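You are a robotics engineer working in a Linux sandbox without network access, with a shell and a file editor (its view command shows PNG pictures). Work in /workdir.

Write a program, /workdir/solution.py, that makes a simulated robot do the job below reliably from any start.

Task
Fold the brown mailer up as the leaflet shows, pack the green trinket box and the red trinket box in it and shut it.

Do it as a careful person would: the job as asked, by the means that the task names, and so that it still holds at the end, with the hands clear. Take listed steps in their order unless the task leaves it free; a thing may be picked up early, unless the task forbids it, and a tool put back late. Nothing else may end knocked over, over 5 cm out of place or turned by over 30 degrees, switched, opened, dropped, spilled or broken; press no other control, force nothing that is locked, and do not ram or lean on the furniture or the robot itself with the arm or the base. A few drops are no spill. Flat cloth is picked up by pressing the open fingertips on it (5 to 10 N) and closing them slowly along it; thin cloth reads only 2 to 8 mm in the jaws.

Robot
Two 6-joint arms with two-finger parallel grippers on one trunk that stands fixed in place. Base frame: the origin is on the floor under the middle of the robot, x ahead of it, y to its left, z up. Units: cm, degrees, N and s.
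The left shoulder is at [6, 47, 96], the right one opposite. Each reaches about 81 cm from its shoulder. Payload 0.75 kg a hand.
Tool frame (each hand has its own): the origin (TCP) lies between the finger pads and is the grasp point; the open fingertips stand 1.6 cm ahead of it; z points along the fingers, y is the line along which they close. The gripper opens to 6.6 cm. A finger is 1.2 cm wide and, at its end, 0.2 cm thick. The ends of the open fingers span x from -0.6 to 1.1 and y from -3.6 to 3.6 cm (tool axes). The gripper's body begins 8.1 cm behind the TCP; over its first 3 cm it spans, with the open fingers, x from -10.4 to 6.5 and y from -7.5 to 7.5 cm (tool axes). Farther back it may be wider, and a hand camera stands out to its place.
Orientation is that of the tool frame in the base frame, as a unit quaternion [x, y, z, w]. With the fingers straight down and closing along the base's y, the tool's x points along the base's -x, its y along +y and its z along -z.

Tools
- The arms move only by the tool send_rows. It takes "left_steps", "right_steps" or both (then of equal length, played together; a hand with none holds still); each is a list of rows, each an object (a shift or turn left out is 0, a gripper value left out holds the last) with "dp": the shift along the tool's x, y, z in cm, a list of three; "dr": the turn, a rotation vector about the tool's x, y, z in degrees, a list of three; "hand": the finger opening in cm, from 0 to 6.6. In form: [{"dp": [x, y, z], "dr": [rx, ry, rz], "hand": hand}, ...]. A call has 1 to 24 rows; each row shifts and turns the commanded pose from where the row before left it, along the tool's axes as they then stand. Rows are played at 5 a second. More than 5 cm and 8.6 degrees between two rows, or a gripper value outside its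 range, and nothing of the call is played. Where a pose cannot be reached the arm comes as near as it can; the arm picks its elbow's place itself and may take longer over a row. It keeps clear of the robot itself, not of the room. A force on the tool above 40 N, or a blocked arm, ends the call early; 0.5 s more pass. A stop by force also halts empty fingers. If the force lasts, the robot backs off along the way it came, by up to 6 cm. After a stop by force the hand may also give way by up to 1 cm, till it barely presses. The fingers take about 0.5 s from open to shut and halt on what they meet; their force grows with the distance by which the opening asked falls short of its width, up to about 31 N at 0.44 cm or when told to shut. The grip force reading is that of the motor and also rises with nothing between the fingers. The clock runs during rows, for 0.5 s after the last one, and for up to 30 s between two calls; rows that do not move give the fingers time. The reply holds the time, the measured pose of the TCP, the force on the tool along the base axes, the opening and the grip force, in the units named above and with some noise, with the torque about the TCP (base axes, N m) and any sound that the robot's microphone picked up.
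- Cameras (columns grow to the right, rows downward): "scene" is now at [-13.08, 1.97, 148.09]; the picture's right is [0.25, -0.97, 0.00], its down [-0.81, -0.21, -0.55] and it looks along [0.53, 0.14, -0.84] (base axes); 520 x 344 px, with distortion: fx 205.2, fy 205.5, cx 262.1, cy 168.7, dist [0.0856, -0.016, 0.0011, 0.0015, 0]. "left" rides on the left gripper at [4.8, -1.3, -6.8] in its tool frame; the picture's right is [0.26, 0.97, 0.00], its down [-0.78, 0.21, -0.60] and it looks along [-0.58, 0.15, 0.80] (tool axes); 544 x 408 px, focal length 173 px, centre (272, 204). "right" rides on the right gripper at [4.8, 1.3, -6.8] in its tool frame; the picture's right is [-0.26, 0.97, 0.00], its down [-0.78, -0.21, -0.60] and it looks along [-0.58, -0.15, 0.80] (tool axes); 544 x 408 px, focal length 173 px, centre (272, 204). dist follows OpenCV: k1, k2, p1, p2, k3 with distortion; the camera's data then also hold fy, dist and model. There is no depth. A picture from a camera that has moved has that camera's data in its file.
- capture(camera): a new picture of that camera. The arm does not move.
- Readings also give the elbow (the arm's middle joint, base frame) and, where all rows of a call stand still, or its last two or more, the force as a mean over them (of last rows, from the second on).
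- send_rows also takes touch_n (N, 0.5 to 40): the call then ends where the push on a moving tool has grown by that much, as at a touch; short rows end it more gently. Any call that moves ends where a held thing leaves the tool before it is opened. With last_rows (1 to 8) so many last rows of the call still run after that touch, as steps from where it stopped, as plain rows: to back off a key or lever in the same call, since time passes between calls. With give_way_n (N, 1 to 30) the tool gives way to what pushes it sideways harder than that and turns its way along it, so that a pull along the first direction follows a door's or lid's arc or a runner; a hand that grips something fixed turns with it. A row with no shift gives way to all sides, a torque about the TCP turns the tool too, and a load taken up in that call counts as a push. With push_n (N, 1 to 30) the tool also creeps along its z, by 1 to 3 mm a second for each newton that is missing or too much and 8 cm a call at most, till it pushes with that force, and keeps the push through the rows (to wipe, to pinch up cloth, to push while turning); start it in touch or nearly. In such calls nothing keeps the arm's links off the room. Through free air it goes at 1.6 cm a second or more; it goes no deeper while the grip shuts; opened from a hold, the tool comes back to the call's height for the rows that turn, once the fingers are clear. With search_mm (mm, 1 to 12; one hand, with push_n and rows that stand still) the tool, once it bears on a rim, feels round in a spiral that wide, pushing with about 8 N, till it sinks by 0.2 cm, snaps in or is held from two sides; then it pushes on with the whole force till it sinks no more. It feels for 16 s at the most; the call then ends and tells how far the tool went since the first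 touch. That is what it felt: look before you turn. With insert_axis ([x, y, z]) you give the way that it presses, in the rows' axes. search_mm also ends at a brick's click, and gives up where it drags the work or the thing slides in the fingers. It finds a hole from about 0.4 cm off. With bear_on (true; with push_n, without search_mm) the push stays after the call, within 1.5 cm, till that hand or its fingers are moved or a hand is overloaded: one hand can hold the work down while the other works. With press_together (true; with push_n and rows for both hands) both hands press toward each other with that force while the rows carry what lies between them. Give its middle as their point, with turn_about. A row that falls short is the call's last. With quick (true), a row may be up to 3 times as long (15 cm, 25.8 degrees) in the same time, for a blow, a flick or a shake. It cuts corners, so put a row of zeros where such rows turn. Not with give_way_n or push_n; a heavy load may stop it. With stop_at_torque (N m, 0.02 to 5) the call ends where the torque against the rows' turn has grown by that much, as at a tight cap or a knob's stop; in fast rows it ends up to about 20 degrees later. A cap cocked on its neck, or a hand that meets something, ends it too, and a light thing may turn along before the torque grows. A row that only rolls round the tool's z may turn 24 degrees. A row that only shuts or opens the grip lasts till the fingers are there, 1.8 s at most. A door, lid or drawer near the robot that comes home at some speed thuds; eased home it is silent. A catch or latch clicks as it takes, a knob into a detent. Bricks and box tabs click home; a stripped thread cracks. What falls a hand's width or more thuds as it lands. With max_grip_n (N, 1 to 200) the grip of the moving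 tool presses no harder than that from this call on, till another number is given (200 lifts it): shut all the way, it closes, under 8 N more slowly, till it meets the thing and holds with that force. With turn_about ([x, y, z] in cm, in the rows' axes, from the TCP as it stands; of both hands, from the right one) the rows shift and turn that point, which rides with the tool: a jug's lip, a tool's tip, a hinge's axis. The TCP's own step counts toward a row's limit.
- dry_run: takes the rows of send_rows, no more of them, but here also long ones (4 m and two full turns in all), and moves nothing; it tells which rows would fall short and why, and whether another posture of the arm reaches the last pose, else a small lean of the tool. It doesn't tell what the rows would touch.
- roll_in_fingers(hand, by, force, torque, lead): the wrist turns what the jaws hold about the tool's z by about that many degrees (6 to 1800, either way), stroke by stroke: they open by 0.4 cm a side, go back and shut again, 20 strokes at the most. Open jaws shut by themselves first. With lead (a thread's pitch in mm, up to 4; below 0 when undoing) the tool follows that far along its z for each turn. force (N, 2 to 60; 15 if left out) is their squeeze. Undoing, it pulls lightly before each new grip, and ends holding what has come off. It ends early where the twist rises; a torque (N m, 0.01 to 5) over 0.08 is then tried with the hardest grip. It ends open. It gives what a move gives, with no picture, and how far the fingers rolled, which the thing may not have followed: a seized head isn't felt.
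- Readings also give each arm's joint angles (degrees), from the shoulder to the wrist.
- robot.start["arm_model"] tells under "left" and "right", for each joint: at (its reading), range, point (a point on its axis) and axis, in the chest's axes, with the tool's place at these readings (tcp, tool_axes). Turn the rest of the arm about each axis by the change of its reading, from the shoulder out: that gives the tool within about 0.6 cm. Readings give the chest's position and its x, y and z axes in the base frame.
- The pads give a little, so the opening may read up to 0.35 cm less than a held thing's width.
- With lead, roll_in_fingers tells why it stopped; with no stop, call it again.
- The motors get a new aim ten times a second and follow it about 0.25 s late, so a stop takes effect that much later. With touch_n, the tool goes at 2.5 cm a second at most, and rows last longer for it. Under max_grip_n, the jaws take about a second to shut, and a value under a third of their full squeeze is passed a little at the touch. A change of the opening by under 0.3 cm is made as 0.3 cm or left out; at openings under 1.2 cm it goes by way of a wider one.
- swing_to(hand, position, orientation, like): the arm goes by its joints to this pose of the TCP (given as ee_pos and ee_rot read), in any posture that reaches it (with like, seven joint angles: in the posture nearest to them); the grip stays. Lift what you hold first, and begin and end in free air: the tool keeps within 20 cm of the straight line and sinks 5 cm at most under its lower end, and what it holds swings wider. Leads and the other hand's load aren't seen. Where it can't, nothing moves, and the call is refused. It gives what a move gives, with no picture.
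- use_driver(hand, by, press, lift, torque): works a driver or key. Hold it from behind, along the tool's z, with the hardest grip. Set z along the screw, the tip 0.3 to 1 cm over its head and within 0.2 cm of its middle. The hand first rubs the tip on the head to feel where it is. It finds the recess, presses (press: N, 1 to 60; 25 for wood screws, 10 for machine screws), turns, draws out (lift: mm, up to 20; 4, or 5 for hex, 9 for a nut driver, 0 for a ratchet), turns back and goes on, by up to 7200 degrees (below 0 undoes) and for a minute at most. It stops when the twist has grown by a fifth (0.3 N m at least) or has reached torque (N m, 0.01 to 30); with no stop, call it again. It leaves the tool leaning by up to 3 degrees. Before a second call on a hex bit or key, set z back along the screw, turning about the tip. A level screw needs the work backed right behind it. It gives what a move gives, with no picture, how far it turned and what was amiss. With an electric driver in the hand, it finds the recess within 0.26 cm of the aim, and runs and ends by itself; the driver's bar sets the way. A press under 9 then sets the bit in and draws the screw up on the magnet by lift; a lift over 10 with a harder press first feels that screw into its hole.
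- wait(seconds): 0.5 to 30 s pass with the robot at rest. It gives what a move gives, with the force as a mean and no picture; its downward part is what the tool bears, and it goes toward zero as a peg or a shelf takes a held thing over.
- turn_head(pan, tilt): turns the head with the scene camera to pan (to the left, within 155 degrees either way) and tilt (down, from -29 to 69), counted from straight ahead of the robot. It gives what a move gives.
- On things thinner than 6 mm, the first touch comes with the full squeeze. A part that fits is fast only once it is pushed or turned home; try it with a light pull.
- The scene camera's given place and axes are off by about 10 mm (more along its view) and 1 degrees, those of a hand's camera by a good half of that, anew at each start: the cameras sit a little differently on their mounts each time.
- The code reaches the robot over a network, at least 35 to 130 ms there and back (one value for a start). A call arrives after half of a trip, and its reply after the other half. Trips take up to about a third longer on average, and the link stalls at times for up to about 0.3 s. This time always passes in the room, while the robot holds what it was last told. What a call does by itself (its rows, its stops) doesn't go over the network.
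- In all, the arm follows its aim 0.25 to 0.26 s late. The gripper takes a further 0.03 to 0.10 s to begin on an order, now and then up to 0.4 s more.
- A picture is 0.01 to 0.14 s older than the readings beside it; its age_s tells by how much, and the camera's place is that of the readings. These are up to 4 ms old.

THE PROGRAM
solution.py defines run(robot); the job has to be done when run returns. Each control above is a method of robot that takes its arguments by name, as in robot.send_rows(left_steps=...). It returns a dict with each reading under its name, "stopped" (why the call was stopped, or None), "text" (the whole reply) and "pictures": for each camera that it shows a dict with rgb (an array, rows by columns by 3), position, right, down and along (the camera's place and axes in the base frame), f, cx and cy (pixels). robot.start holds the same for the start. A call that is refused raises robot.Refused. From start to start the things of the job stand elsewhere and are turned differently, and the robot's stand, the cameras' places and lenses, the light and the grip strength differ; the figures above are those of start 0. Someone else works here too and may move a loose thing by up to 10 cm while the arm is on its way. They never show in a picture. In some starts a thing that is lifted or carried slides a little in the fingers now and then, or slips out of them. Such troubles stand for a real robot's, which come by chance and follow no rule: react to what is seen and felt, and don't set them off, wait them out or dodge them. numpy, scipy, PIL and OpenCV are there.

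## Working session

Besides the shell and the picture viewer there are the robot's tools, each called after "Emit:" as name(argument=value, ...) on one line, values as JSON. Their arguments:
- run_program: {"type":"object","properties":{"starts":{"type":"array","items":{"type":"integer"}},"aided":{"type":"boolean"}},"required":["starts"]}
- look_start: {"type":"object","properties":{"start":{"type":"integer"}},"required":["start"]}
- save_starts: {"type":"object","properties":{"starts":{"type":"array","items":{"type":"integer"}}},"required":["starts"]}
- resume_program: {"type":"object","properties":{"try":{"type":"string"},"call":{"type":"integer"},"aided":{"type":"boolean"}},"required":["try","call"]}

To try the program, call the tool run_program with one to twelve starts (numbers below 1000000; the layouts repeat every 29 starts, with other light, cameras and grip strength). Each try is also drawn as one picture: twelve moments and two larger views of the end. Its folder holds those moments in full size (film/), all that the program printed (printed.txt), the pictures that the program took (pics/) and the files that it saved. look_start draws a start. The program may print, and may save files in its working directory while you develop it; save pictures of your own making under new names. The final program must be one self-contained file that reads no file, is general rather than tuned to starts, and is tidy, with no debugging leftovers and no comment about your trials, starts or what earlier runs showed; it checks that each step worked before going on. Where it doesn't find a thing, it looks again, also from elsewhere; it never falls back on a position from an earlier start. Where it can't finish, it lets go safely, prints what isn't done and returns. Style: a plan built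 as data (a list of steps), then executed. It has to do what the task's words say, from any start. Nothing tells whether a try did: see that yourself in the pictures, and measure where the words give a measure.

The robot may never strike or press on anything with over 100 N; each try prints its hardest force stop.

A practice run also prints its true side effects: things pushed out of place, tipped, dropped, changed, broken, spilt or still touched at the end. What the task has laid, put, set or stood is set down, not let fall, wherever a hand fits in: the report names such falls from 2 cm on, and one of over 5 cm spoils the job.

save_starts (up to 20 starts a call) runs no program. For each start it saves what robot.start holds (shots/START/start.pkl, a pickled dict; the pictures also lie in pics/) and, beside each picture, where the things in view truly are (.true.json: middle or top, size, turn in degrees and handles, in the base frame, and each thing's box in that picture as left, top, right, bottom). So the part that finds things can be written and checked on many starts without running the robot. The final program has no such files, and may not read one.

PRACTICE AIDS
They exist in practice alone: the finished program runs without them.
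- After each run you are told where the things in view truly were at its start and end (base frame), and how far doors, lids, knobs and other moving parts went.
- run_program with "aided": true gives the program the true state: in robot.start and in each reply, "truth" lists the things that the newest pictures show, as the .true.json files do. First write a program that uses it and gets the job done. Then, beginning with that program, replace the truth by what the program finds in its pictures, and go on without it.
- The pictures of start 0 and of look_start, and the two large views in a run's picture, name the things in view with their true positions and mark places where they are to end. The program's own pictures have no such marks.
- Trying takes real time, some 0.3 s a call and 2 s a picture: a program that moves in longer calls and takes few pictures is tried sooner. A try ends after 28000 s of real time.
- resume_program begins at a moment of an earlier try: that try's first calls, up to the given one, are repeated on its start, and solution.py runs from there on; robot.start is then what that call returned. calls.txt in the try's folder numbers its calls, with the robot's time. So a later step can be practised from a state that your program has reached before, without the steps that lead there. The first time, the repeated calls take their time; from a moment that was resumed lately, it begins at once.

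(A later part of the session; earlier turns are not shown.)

```bash
cd /workdir/v2 && cat fold.py lid.py
```

```text
def curled(m, side, outer, rolled):
    """The mailer with a side flap's outer wall at one angle, and its two upper creases bent by rolled in all."""
    top = min(max(m[side + 't'], rolled / 2, rolled - 12), 95)
    return m.copy(**{side + 'o': outer, side + 't': top, side + 'i': rolled - top}, **{side + ear: max(m[side + ear], outer) for ear in ('fe', 'be')})
def inward(m, name): return m.R[:, 1] if name == 'F' else -hand_of(name) * m.R[:, 0]
def on_flap(name, r, along):
    """The point of the blank that lies r beyond a flap's crease."""
    return (along, -5.65 - r) if name == 'F' else (hand_of(name) * (r + (8.0 if name[-1] == 'e' else 14.3)), along)
def lying(m, name):
    """Whether a flap's edge is too near the table for a fingertip to get under it."""
    return m.at(name, *on_flap(name, FLAP, LIFT_SPOTS[name[-1]][0]))[2] < TABLE_Z + 1.1
def rolled_in(m, side): return m[side + 'o'] > 75 and m[side + 't'] + m[side + 'i'] > 160

FLAP = 5.31
LIFT_SPOTS = {'F': (-2.1, 2.1, -4.5, 4.5), 'e': (7.9,), 'i': (0.0, -0.8, 0.8)}
PRY_FORCE = {'F': 14.5, 'e': 7, 'i': 11}
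CARRY_FORCE = {'F': 8, 'e': 6, 'i': 7.5}
SIDE_CURL = (2, 3), (5, 8), (9, 13), (14, 21), (20, 30), (27, 36), (35, 41), (46, 46), (58, 51), (70, 56), (82, 62)
def hook_point(R, d, opening):
    """The lowest point on the inner edge of the fingertip that pushes along d, from between the fingertips."""
    return np.r_[(R @ [0, -np.sign(R[:, 1] @ d) * opening / 2, 0.1])[:2], lowest(R, opening)]
def lift_options(rig, m, name, top, flat):
    """The inner face of a finger takes a flap by its edge and carries it round: off the table if it lies flat, else to the angle top."""
    side, d, squeeze = name[0], inward(m, name), (PRY_FORCE if flat else CARRY_FORCE)[name[-1]]
    if name[-1] == 'i':
        hinges = side + 'o', side + 't', name
        shapes = [curled(m, side, outer, max(rolled, m[name] + m[side + 't'])) for outer, rolled in SIDE_CURL if m[side + 'o'] < outer <= (35 if flat else top)]
    else:
        hinges = name,; angles = (5, 11, 18, 27, 36, 44) if flat else [t for t in (20, 30, 42, 55, 70, 85, 100, 115, 130, 143, 155) if t < top - 4] + [top]
        shapes = [m.copy(**{name: t}) for t in angles if t > m[name] + 2]
    def make(R, y):
        finger = -np.sign(R[:, 1] @ d); edge = m.at(name, *on_flap(name, FLAP, y), -THICK / 2); lap = 0 if flat else min(1.3, edge[2] - TABLE_Z - 0.15)
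        grab = lambda shape: shape.at(name, *on_flap(name, FLAP, y), -THICK / 2) + lap * R[:, 2] / -R[2, 2] + 0.095 * lap * d
        wide = 6.0 if flat else 3.6; start = grab(m) - 0.5 * d - hook_point(R, d, wide) + (TABLE_Z - edge[2]) * flat * UP; touch = (*hinges, 'table')
        marks = [Mark(start - 0.3 * d - 2.5 * R[:, 2], R, wide, m), Mark(start, R, wide, m, touch)]; hook = hook_point(R, d, 3.6)
        for shape in shapes:
            slope = sum(shape[n] for n in hinges); radius = FLAP - lap - (1.0 if name == 'F' else 1.7) * ramp(slope, 75, 115) + lap * ramp(slope, 75, 115)
            along = shape.at(name, *on_flap(name, 0, y)) - shape.at(name, *on_flap(name, 1, y))
            p = bearing(shape, name, *on_flap(name, radius, y), R, 3.6, finger) if slope > 68 and not flat else grab(shape) - hook
            force = bending_force(m, shape, hinges, shape.at(name, *on_flap(name, FLAP if slope < 68 else radius, y)))
            force += along * max(0, squeeze - force @ d) * (ramp(slope, 75, 30) if flat else ramp(slope, 70, 10))
            marks.append(Mark(p, R, 3.6, shape, touch, wrench(force, hook)))
        return marks
    leans = (0, 5, -5, 10, -10) if flat else (0, 10, -10, 20, -20, 28, -28)
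    for (k, y), a, lean, more, flip in itertools.product(enumerate(LIFT_SPOTS[name[-1]][:2 if flat else 4]), rig.arms, leans, (0, 4) if name == 'F' else (0,), (1, -1)):
        R = rot(lean * d) @ rot(-((5.5 if flat else 12) + more) * np.cross(UP, d)) @ frame(-UP, y=d * flip)
        yield option(0.2 * k + (lean / (8 if flat else 20)) ** 2 + more / 3, a, make, R, y)
def far_wall_holds(m, side):
    """Holds on the finished wall opposite to a side, or on the floor near it."""
    away = -hand_of(side); return holds(m, [(0.1 * abs(y), away * 7.9, y) for y in (0, -2)] + [(0.3, away * x, -0.5) for x in (0, 3)])
def plan_lift(rig, w, name, top):
    m, away, flat = w.m, -hand_of(name), lying(w.m, name)
    if name == 'F': holders = holds(m, [(0.1 * y, 0, y) for y in (1.5, 2.5)] if flat else [(0.2 * abs(x), x, 1.5) for x in (-6.5, -4, -2, 0, 2, 4, 6.5)])
    elif name[-1] == 'e': holders = holds(m, [(0.05 * x + 0.1 * (8 - y), away * x, y) for x in (1, 4, 6.5) for y in (8, 4)])
    elif rolled_in(m, 'lr'[away > 0]): holders = far_wall_holds(m, name)
    else: holders = holds(m, [(0.1 * (x + 3), away * x, y) for x in (-1, 1, 3) for y in (-1.5, 0.5)], [(0.6 + 0.1 * x, away * x) for x in (2.2, 4)])
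    return choose_pair(rig, w, lift_options(rig, m, name, top, flat), holders)
def tip_height(a):
    p, R = a.pose(); return p[2] + lowest(R, round(a.opening, 1))
def find_edge(rig, a, b, mark, d, squeeze):
    """Set a fingertip on the table outside the card's edge and close it against that, keeping it down on the table. Returns how far the hand is off its plan."""
    rig.move(a, [(mark.p + 0.6 * UP, mark.R)], speed=1.0); rig.settle(a); rig.move(a, [(mark.p - 0.25 * UP, mark.R, None, -UP)], speed=0.3); trace(rig, a, 'land')
    p, R = a.pose(); table, down = tip_height(a), 3.5; rig.press(a, -down * UP)
    for force, opening in ((2, 5.2), (3, 4.4), (3, 3.6), (4, 2.8), ((squeeze + 4) / 2, 0), (squeeze, 0)):
        above = tip_height(a) - table; down += min(3, 25 * max(0, above - 0.03)); p[2] = table - lowest(R, round(max(opening, a.opening - 0.8), 1))
        rig.play({a: rig.rows(a, [(p, R, opening, force * d - down * UP)]), b: [braced(b, force * d)]}, max_grip_n=max(1.5, force / 2)); trace(rig, a, 'close %.2f %.1f' % (tip_height(a) - table, down))
        if a.opening < 1.2: raise Trouble('the finger missed the edge')
    return min(0.2, table - TABLE_Z) * UP + ((p - mark.p) @ d + 0.7) * d
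def pry(rig, a, b, marks, d, squeeze):
    """The gripper's own force limit keeps the finger against the card's edge while the arm lifts it."""
    shift = find_edge(rig, a, b, marks[1], d, squeeze)
    rig.move(a, [(k.p + shift, k.R, None, k.load) for k in marks[2:]], speed=0.5); trace(rig, a, 'pry', True)
    k = marks[-1]; lag = k.p[2] + shift[2] - a.pose()[0][2]
    if lag > 0.4: rig.move(a, [(k.p + shift + lag * UP, k.R, None, k.load)], speed=0.5); trace(rig, a, 'more', True)
    p, R = a.pose(); a.goal = a.q.copy()
    rig.play({a: rig.rows(a, [(p, R, min(6.6, a.opening + 0.6)), (p - 1.2 * d, R), (p - 1.2 * d + 3 * UP, R)], 1.5), b: [braced(b, 0 * d)]}, max_grip_n=200)
def crease_hard(rig, a, mark, d):
    """Bear down on the front wall, which its flat ears hold up, till the fingertip is as low as the mark."""
    load = 20
    for _ in range(6):
        rig.press(a, load * (0.25 * d - UP)); trace(rig, a, 'hard', True); load = min(32, load + 0.6 * (27 - np.linalg.norm(a.force)))
        if a.pose()[0][2] < mark.p[2] + 0.1: break
    a.goal = a.q.copy()
def lift(rig, w, stroke, name, top):
    a, b, d, flat = stroke.arm, stroke.hold.arm, inward(w.m, name), lying(w.m, name); hold_down(rig, w, stroke.hold, 24)
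    marks = beside(rig, w, stroke, lambda m: lift_options(rig, m, name, top, flat)); start = marks[1]
    if flat: pry(rig, a, b, marks, d, PRY_FORCE[name[-1]])
    else:
        rig.move(a, [start], speed=1.0); rig.settle(a); first = Mark(start.p + 0.55 * d, start.R, start.opening, w.m, (), marks[2].load * [1, 1, 0, 0, 0, 0])
        follow(rig, a, [first] + [k for k in marks[2:] if k.m['F'] < 150], 5, holder=b)
        if name == 'F': crease_hard(rig, a, marks[-1], d)
        ease_back(rig, a, [k for k in marks[2:] if k.m[name[0] + 'o' if name[-1] == 'i' else name] > springs_to(top) - 14], b); withdraw(rig, a, -d, -d + 5 * UP)
    let_go(rig, stroke.hold)

def round_options(rig, m, name, spot, shapes, turns, leans, steepest=0.45):
    """The shut fingers take a small flap round by its outer face. turns: (cost, function from first tool axes and shape to tool axes)."""
    rest = m[name]; normals = np.array([shape.axes(name)[:, 2] for shape in shapes]); ends = [0, len(shapes) // 2, -1]
    def make(first, turn):
        marks = []
        for shape, normal in zip(shapes, normals):
            R = turn(first, shape); touch = (name, PANELS[name][0]) if shape[name] > 150 else (name,)
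            marks.append(Mark(bearing(shape, name, *spot, R), R, 0, shape, touch, normal * moment(name, shape[name], rest) / 3.55))
        start, R = marks[0].p - 0.75 * normals[0], marks[0].R
        return [Mark(start - 3.8 * R[:, 2], R, 0, m), Mark(start, R, 0, m)] + marks
    for lean, R in attitudes(leans, 30, 20):
        R = m.R @ R
        for cost, turn in turns if -R[:, 2] @ normals[0] < steepest else ():
            axes = [turn(R, shapes[i]) for i in ends]; against = max(-A[:, 2] @ normals[i] for A, i in zip(axes, ends))
            for a in rig.arms if against < steepest else ():
                effort = reach_cost(a, shapes[0].at(name, *spot), axes[0])
                if effort < 3: effort = max(effort, reach_cost(a, shapes[-1].at(name, *spot), axes[-1]))
                if effort < 3: yield option(cost + (lean / 68) ** 2 + 3 * max(0, against) ** 2, a, make, R, turn, counted=effort)
def angles_to(rest, top, step): return np.linspace(rest, top, max(1, math.ceil((top - rest) / step)) + 1)
def ear_options(rig, m, ear):
    front, sx, fast = ear[1] == 'f', hand_of(ear), bool(held_fast(m)); wall = lambda t: {'F': max(86, m['F'])} if front else {'B': m['B'] + (min(m['B'], 18) - m['B']) * ramp(t, 100, 175) * (not fast)}
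    shapes = [m.copy(**{ear: t}, **wall(t)) for t in angles_to(m[ear], 158 if fast and not front else 174, 18)]
    turns = [(swing / 150, lambda R, shape, swing=swing: Rz(-sx * swing * ramp(shape[ear], 45, 174)) @ R) for swing in ((0,) if front else (0, 25, 50))]
    return round_options(rig, m, ear, (sx * 11.7, -8.1) if front else (sx * 11.9, 9.2), shapes, turns, (0, 14, 28, 42, 54) if front else (20, 28, 36, 44, 52, 60), 0.45 if front else 0.64)
def plan_ear(rig, w, ear):
    away = -hand_of(ear)
    if ear[1] == 'f': holders = holds(w.m, wall=[(0.1 * x, away * x) for x in (2.2, 4.2, 6)])
    elif held_fast(w.m): holders = far_wall_holds(w.m, ear)
    else: holders = holds(w.m, [(0.08 * abs(x - 1), away * x, y) for x in (-1, 2, 5) for y in (-2, 1)])
    return choose_pair(rig, w, ear_options(rig, w.m, ear), holders)
def push_round(rig, w, stroke, name, options, force):
    a, b = stroke.arm, stroke.hold.arm; hold_down(rig, w, stroke.hold, force); marks = beside(rig, w, stroke, options)
    rig.move(a, [marks[1]], speed=1.5); follow(rig, a, marks[2:], 5, holder=b)
    ease_back(rig, a, [k for k in marks[2:] if k.m[name] > 68], b); withdraw(rig, a, -5 * a.pose()[1][:, 2]); let_go(rig, stroke.hold)
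def fold_ear(rig, w, stroke, ear): push_round(rig, w, stroke, ear, lambda m: ear_options(rig, m, ear), 22)

def back_options(a, m, ear, helped=False):
    """The jaws take a back ear as a handle, swing the back wall up by it and press the ear down on the floor. helped: the other hand holds the floor."""
    spot = hand_of(ear) * 11.0, 7.5 if helped else 8.5; rest = m['B']; touch = (ear, ear[0] + 'fe', 'floor', ear[0] + 'o', 'table')
    def make(first, last, flip):
        marks = []
        for t in angles_to(rest, 92, 13):
            shape = m.copy(B=t, **{ear: 82}); p = shape.at(ear, *spot); _, y, z = (p - shape.at('B', 0, 5.65)) @ m.R; need = moment('B', t, rest)
            R = m.R @ rot([last + (first - last) * (92 - t) / 92, 0, 0]) @ frame(-UP, y=[flip, 0, 0])
            push = np.clip((need + 18 * y) / z, 0, 8); force = np.array([0, -push, -(18 if push else need / -y)])
            if helped: force = np.array([0, -z, y]) * need / (y * y + z * z)
            marks.append(Mark(p, R, 0.3, shape.copy(B=min(t, 88)), touch, m.R @ force if t < 91 else -(15 if helped else 24) * UP, not helped))
        k, turn = marks[-1], rot(-9 * m.R[:, 0]); p, R = m.at(ear, *spot), marks[0].R
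        if not helped: marks.append(Mark(k.p + (turn - np.eye(3)) @ m.R @ [0, -3.0, 2.55] - 0.2 * m.R[:, 1], turn @ k.R, 0.3, k.m.copy(B=85), touch))
        return [Mark(p - 3.5 * R[:, 2], R, 3.5, m, alone=not helped), Mark(p, R, 3.5, m, touch, alone=not helped)] + marks
    for first, last, flip in itertools.product((-30, -20, -10, 0), (12, 16, 20, 24, 28, 35), (1, -1)):
        yield option(((last - 20) / 20) ** 2 + ((first + 30) / 30) ** 2, a, make, first, last, flip)
def first_back_options(rig, m): return [o for a in rig.arms for o in back_options(a, m, 'lbe', True)]
def plan_back(rig, w):
    return choose_pair(rig, w, first_back_options(rig, w.m), holds(w.m, [(0.1 * x, x, y) for x in (0, 3, 6.5) for y in (-2, 0)]))
def take_back(rig, a, marks, holder=None):
    take(rig, a, marks[1]); trace(rig, a, 'grip', True)
    if a.opening < 0.08: raise Trouble('the jaws missed the ear')
    follow(rig, a, gripping(marks[2:]), 6, holder=holder); bear_down(rig, a, 24)
def raise_back(rig, w, stroke):
    a, b = stroke.arm, stroke.hold.arm; hold_down(rig, w, stroke.hold, 24); marks = beside(rig, w, stroke, lambda m: first_back_options(rig, m))
    take_back(rig, a, marks, b); ease_back(rig, a, gripping([k for k in marks[2:] if k.m['B'] > 42]), b); rig.press(b, -6 * UP); release(rig, a, 3.0, 4); let_go(rig, stroke.hold)

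ROLL = (92, 80, 1), (92, 90, 1), (92, 102, 1), (92, 116, 0.75), (91, 134, 0.55), (90, 150, 0.4), (90, 180, 0.19)
FORWARD_LEANS = (0, 0), (7, 7), (-6, 3), (12, 12), (0, 18), (9, 18), (18, 18), (12, 24), (24, 24)
def roll_options(rig, m, side):
    """One fingertip rolls the inner wall over the ears while the other finger backs the outer wall. A flap that is curled already is first raised by that other finger."""
    sx, outer, inner = hand_of(side), side + 'o', side + 'i'; d = inward(m, inner); hinges = outer, side + 't', inner; outer0, rolled0 = m[outer], m[side + 't'] + m[inner]; touch = (*hinges, side + 'fe', side + 'be')
    raising = [curled(m, side, max(angle, outer0), rolled0) for angle in (0, 65, 80, 92) if rolled0 > 66]
    stages = [] if raising else [(outer0, rolled0, 1), (0.6 * outer0 + 28, 0.6 * rolled0 + 22, 1), (72, 55, 1), (84, 68, 1)]
    stages += [stage for stage in ROLL if stage[1] > min(rolled0 - 8, 140)]; shapes = [curled(m, side, max(angle, outer0), max(rolled, rolled0)) for angle, rolled, _ in stages]
    def make(out, first, last, y, flip):
        marks = []; axes = lambda lean: m.R @ rot([0, sx * lean, 0]) @ rot([first + (last - first) * min(1, len(marks) / 5), 0, 0]) @ frame(-UP, y=[flip, 0, 0]); finger = np.sign(axes(0)[:, 1] @ d)
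        for shape in raising:
            R = axes(33); force = shape.axes(outer)[:, 2] * moment(outer, shape[outer], outer0) / 4.5
            marks.append(Mark(bearing(shape, outer, sx * 12.8, y, R, 6.3, -finger), R, 6.3, shape, touch, wrench(force, -R[:, 1] * finger * 3.15)))
        for shape, (_, rolled, share) in zip(shapes, stages):
            lean = out * share; R = axes(lean); p = bearing(shape, inner, sx * 17.9, y, R, 0.0, finger); span = min(6.5, (p - shape.at(outer, sx * 12.5, 0, -THICK / 2)) @ d / cosd(lean))
            backed = rolled > 75 and p[2] - span * sind(lean) < TABLE_Z + 4.95; span = span if backed else 6.3; tip = R[:, 1] * finger * span / 2
            force = (bending_force(m, shape, hinges, p) + 3 * d * backed) * ramp(rolled, 180, 135)
            marks.append(Mark(p - tip, R, max(span, 1.2), shape, touch, wrench(force, tip)))
        k = marks[0]; start = k.p - (0.5 * m.axes(outer)[:, 2] if raising else m.axes(inner)[:, 2] * [1, 1, 0] + 0.3 * d)
        return [Mark(start - (5 if raising else 3.5) * k.R[:, 2], k.R, k.opening, m), Mark(start, k.R, k.opening, m, touch[:3] * bool(raising))] + marks
    for a, out, (first, last), y, flip in itertools.product(rig.arms, (19, 24), FORWARD_LEANS, (0.0, -1.5), (1, -1)):
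        yield option((last / 28) ** 2 + (last - first) / 60 + 0.1 * abs(y) + (24 - out) / 15, a, make, out, first, last, y, flip)
def plan_roll(rig, w, side):
    m, far = w.m, 'lr'[side == 'l']
    if rolled_in(m, far): return choose_pair(rig, w, roll_options(rig, m, side), holds(m, [(0.1 * abs(y), hand_of(far) * 7.9, y) for y in (0, -2)]))
    return choose_pair(rig, w, roll_options(rig, m.copy(B=88, **{far + 'be': 90}), side), lambda a, stroke: back_options(a, m, far + 'be'), least=-0.7)
def squeeze_home(rig, a, mark, axis):
    """The jaws squeeze the double wall and rock. Leaning out lets the tabs creep over the floor; leaning in draws them down into their slots, till they click."""
    p, heard = np.r_[mark.p[:2], a.pose()[0][2]], rig.clicks; rig.move(a, [(p, mark.R, 0)], max_grip_n=200); rig.grip(a, 0); trace(rig, a, 'squeeze', True)
    for swing in (8, 8, 12, 8):
        if a.opening > 2.6: raise Trouble('the inner wall is caught')
        for lean, down, squeeze in ((swing, 2, 200 if a.opening > 1.1 else 2.5), (swing, 2, 200), (-3, 11, 200)):
            rig.move(a, [(p, rot(lean * axis) @ mark.R, None, -down * UP)], turn=2.5, max_grip_n=squeeze); trace(rig, a, 'rock %d' % lean, True)
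        rig.move(a, [(p, rot(lean * axis) @ mark.R)])
        if rig.clicks > heard: break
def turn_ear_in(rig, b, m, ear):
    """Turn a held ear a little past square, so that it comes to rest clear of the outer wall."""
    (p, R), crease, turn = b.pose(), m.at(ear, hand_of(ear) * 8.0, 8.0), Rz(-hand_of(ear) * 14); b.goal = b.q.copy()
    rig.move(b, [(p, R, None, -4 * UP), (crease + turn @ (p - crease), turn @ R, None, -4 * UP)], turn=4); trace(rig, b, 'turn', True)
def roll_side(rig, w, stroke, side):
    a, hold = stroke.arm, stroke.hold; b, by_ear = hold.arm, len(hold.marks) > 3; w.pressed[side] = w.clicks[side] = 0
    if by_ear:
        begin(rig, w, hold); take_back(rig, b, hold.marks[:-1]); (p, R), (pressed, eased) = b.pose(), hold.marks[-2:]
        rig.move(b, [(p + eased.p - pressed.p + 0.2 * w.m.R[:, 1], eased.R @ pressed.R.T @ R, None, -7 * UP)], speed=0.3); w.m['B'] = 87; trace(rig, b, 'hold', True)
    else: hold_down(rig, w, hold, 18)
    marks = beside(rig, w, stroke, lambda m: roll_options(rig, m.copy(B=max(m['B'], 87)), side)); rig.move(a, [marks[1]], speed=1.5)
    extra = follow(rig, a, marks[2:6], 3, holder=b, max_grip_n=200); follow(rig, a, marks[6:-1], 5, extra, holder=b)
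    squeeze_home(rig, a, marks[-1], hand_of(side) * w.m.R[:, 1]); release(rig, a, 3.2, 6.5); trace(rig, a, 'open', True)
    if by_ear: turn_ear_in(rig, b, w.m, 'lr'[side == 'l'] + 'be'); release(rig, b, 2.5, 6)
    else: let_go(rig, hold)
SEAT_SPOTS = 0, -2.5, 2
def plan_seat(rig, w, side):
    spots = [(0, hand_of(side) * 7.8, SEAT_SPOTS[w.pressed[side] % 3]), (1, hand_of(side) * 7.8, -1)]
    return choose(w, [o for a in rig.arms for o in finger_holds(a, w.m, cloud_of(w.m), spots)])
def seat(rig, w, stroke, side):
    """The shut fingers press the top of a rolled wall down till its tabs click."""
    hold_down(rig, w, stroke, min(32, 22 + 7 * w.pressed[side])); trace(rig, stroke.arm, 'seat', True); let_go(rig, stroke); w.pressed[side] += 1
def seated(w, side): return w.pressed[side] >= (1 if w.clicks[side] else len(SEAT_SPOTS) + 1)

def wing_options(rig, m, wing):
    shapes = [m.copy(**{wing: t}) for t in angles_to(m[wing], 172, 18)]
    turns = [(lean / 100, lambda R, shape, lean=lean: rot(lean * ramp(shape[wing], 0, 170) * np.cross(shape.axes(wing)[:, 2], UP)) @ R) for lean in (18, 32)]
    return round_options(rig, m, wing, (hand_of(wing) * 10.6, 18.9), shapes, turns, (0, 14, 28, 42))
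def lid_holds(a, m, cloud, spots):
    """The jaws reach over the tuck flap, take the upright lid and press it down."""
    def make(x, R):
        p = m.at('L', x, 20.6)
        return [Mark(p - 7.5 * R[:, 2], R, 2.6, m, alone=True), Mark(p, R, 2.6, m, ('L', 'T'), alone=True), Mark(p, R, 0.3, cloud, ('L', 'T'))]
    for (cost, x), side, flip in itertools.product(spots, (0, 15, -15, 28, -28, 40, -40), (1, -1)):
        yield option(cost + (side / 40) ** 2, a, make, x, m.axes('L') @ rot([0, 0, side]) @ frame([0, -1, 0], y=[0, 0, flip]))
def plan_wing(rig, w, wing):
    spots = [(0.08 * x, -hand_of(wing) * x) for x in (0, 2, 4)]
    return choose_pair(rig, w, wing_options(rig, w.m, wing), lambda a, stroke: lid_holds(a, w.m, joined([k.m for k in stroke.marks]), spots))
def fold_wing(rig, w, stroke, wing): push_round(rig, w, stroke, wing, lambda m: wing_options(rig, m, wing), 12)

def flap_options(rig, m, shapes, load, opening):
    """The jaws take the tuck flap and lead it through these shapes. load(number of the shape, grip point, point on the crease) is how they bear on it."""
    def make(x, side, flip):
        marks = []
        for i, shape in enumerate(shapes):
            R = shape.axes('T') @ rot([0, 0, side]) @ frame([0, -1, 0], y=[0, 0, flip]); p = shape.at('T', x, 23.9)
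            marks.append(Mark(p, R, 0.3, shape, ('T',), load(i, p, shape.at('T', x, 21.91))))
        first, last = marks[0], marks[-1]
        return [Mark(first.p - 5 * first.R[:, 2], first.R, opening, m), Mark(first.p, first.R, opening, m, ('T',)), *marks, Mark(last.p - 5 * last.R[:, 2], last.R, 2.6, last.m)]
    return [option(0.1 * abs(x) + (side / 50) ** 2, a, make, x, side, flip)
            for a, x, side, flip in itertools.product(rig.arms, (0, 3, -3), (0, 10, -10, 20, -20, 35, -35, 50, -50, 60, -60, 75, -75), (1, -1))]
TUCK_BEND = (0, 0), (5, 11), (8, 24), (8, 39), (8, 54), (8, 69), (8, 82), (6, 62), (3, 42)
def plan_tuck(rig, w):
    """The jaws bend the tuck flap of the upright lid forward, and bear down so that the box stays."""
    m = w.m; shapes = [m.copy(L=max(lid, m['L']), T=max(flap, m['T'])) for lid, flap in TUCK_BEND]
    def load(i, p, crease):
        shape, rest = shapes[i], m if i < 7 else m.copy(T=38); lid, flap = (moment(n, shape[n], rest[n]) for n in 'LT')
        _, y, z = (crease - shape.at('L', 0, 10.94)) @ m.R; down = 8 * ramp(shape['L'], 60, 5); force = m.R @ [0, (flap - lid - down * y) / z, -down]
        return wrench(force, moment=(flap - np.cross(p - crease, force) @ m.R[:, 0]) * m.R[:, 0])
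    return choose(w, flap_options(rig, m, shapes, load, 2.6))
def fold_tuck(rig, w, stroke):
    a = stroke.arm; begin(rig, w, stroke); take(rig, a, stroke.marks[1]); trace(rig, a, 'grip', True)
    follow(rig, a, gripping(stroke.marks[2:-1]), 0); release(rig, a, 2.6, 5.5)
def opening_options(rig, m):
    flattest = max(m['T'] - 25, min(m['T'], 75 - m['L']))
    shapes = [m.copy(L=lid, T=min(m['T'], flattest + m['L'] - lid)) for lid in (*np.linspace(m['L'], -12, math.ceil(m['L'] / 10) + 2), 2)]
    def load(i, p, crease): return wrench(-shapes[i].axes('L')[:, 2] * moment('L', m['L'] - shapes[i]['L'], 0) / 10.97 * (i < len(shapes) - 1), crease - p)
    return flap_options(rig, m, shapes, load, 2.6 + (m['T'] - flattest) / 10)
def plan_open(rig, w):
    """The jaws draw a lid that has missed the box upright again by its tuck flap, while the other hand holds the box down."""
    return choose_pair(rig, w, opening_options(rig, w.m), box_holds(w.m))
def open_lid(rig, w, stroke):
    a, b = stroke.arm, stroke.hold.arm; hold_down(rig, w, stroke.hold, 14); marks = beside(rig, w, stroke, lambda m: opening_options(rig, m))
    take(rig, a, marks[1]); follow(rig, a, gripping(marks[2:-1]), 2, holder=b); release(rig, a, 2.6, 5.5); let_go(rig, stroke.hold)

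SPAN = 3.2
BENDING = (8, 46), (12, 56), (14, 68), (15, 80), (15, 92), (15, 103)
LOWERING = (17, 114), (27, 114), (37, 114), (46, 114), (54, 114), (61, 114), (67, 114), (72, 113)
PRESSING = (72, 102, 26, 4.6), (73, 100, 12, 5.6), (75, 98, 0, 6.2), (83, 94, 0, 6.2), (91, 89, 0, 6.2)
def fingertip_mark(shape, panel, y, R, opening, finger, force):
    return Mark(bearing(shape, panel, 0, y, R, opening, finger), R, opening, shape, ('L', 'T', 'F'), wrench(force, R[:, 1] * finger * opening / 2))
def squeezing_mark(shape, attitude):
    """The jaws hold the corner between the lid and its tuck flap, and bear straight down on it."""
    flap, lid = shape.at('T', 0, 21.91 + SPAN, -THICK / 2), shape.at('L', 0, 21.91 - SPAN, -THICK / 2); middle = (flap + lid) / 2
    tilt = shape.R @ rot([shape['L'] + shape['T'] / 2 - 90, 0, 0]); down = min(6.0, 23 / ((shape.at('L', 0, 10.94) - middle) @ shape.R[:, 1]))
    return Mark(middle - lowest(attitude, 0) * tilt[:, 2], tilt @ attitude, np.linalg.norm(flap - lid) - 0.3, shape, ('L', 'T', 'F'), -down * UP)
def plan_lid(rig, w):
    """The open jaws straddle the tuck flap's crease. The front finger bends the flap under, and the jaws carry it down inside the front wall.
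    Then the rear finger presses the lid home."""
    m = w.m; bending = [m] + [m.copy(L=max(lid, m['L'] + lid / 4), T=flap) for lid, flap in BENDING if flap > m['T'] + 4]; lowest_lid = bending[-1]['L'] + 2
    lowering = [m.copy(L=max(lid, lowest_lid), T=flap) for lid, flap in LOWERING]
    def make(side, flip, first):
        attitude = rot([0, side, 0]) @ frame(-UP, y=[0, flip, 0]); tilted = lambda tilt: m.R @ rot([tilt, 0, 0]) @ attitude
        marks = [fingertip_mark(shape, 'T', 21.91 + SPAN, tilted(max(first, shape['L'] - 30)), 4.6, -flip, bending_force(m, shape, 'LT', shape.at('T', 0, 21.91 + SPAN), softness=0.05)) for shape in bending]
        marks += [squeezing_mark(shape, attitude) for shape in lowering]
        marks += [fingertip_mark(m.copy(L=lid, T=flap), 'L', 21.91 - SPAN, tilted(tilt), opening, flip, -4 * UP) for lid, flap, tilt, opening in PRESSING]
        start, R = marks[0].p + m.axes('T') @ [0, 0, -0.8], marks[0].R
        return [Mark(start - 3 * R[:, 2], R, 4.6, m), Mark(start, R, 4.6, m, ('T',)), *marks]
    return choose(w, [option((side / 40) ** 2 + (first + 15) / 20, a, make, side, flip, first)
                      for a, side, flip, first in itertools.product(rig.arms, (0, 10, -10, 20, -20, 30, -30, 40, -40), (1, -1), (-15, -8))])
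def check_corner(rig, w, mark, marks):
    """See that the jaws hold the corner as at this mark. Fit the marks that are left to where the box lies now, and tighten them if the flap is bent too little."""
    before = w.m; w.m = before.copy(L=mark.m['L'], T=mark.m['T']); glance(rig, w, L=6, T=12); turn = w.m.R @ before.R.T; log('    seen L %.0f T %.0f' % (w.m['L'], w.m['T']))
    if w.m['T'] < 92: raise Slipped('the tuck flap has left the jaws')
    for k in marks: k.p, k.R = w.m.pos + turn @ (k.p - before.pos), turn @ k.R
    for k in marks[:-len(PRESSING)]: k.opening -= 0.047 * max(0, 115 - w.m['T'])
def feel_lid(w, stroke):
    """Note whether the fingers that press on the lid are level with the box's top."""
    w.lid_down = abs(stroke.arm.pose()[0][2] - stroke.marks[-1].p[2]) < 0.6
def shut_lid(rig, w, stroke):
    a, marks = stroke.arm, stroke.marks; gripped, last = len(marks) - len(LOWERING) - len(PRESSING), marks[-1]
    begin(rig, w, stroke); rig.move(a, [marks[1]], speed=1.5); rig.settle(a); follow(rig, a, marks[2:gripped + 1], 1.5, max_grip_n=200)
    for first, end in ((gripped + 1, gripped + 4), (gripped + 4, len(marks))):
        check_corner(rig, w, marks[first - 1], marks[first:]); follow(rig, a, marks[first:end], 2.0, slack=1.4)
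    rig.move(a, [pushing(last, 3 * last.load)], speed=0.4); trace(rig, a, 'press', True); feel_lid(w, stroke); withdraw(rig, a, 4 * UP)
def plan_press(rig, w):
    m, shut = w.m, w.m.copy(L=91, T=89)
    def make(R):
        return [Mark(bearing(m, 'L', 0, 19, R) + 3 * UP, R, 0, m), Mark(bearing(shut, 'L', 0, 19, R), R, 0, shut, ('L', 'T'))]
    efforts = [(lean, a, R, reach_cost(a, m.at('L', 0, 19), R)) for a in rig.arms for lean, R in attitudes((0, 14), 90)]
    return choose(w, [option(lean / 20, a, make, R, counted=effort) for lean, a, R, effort in efforts if effort < 3])
def press_lid(rig, w, stroke):
    """The shut fingers press the lid down near its front edge."""
    hold_down(rig, w, stroke, 10); trace(rig, stroke.arm, 'pressed', True); feel_lid(w, stroke); let_go(rig, stroke)
```

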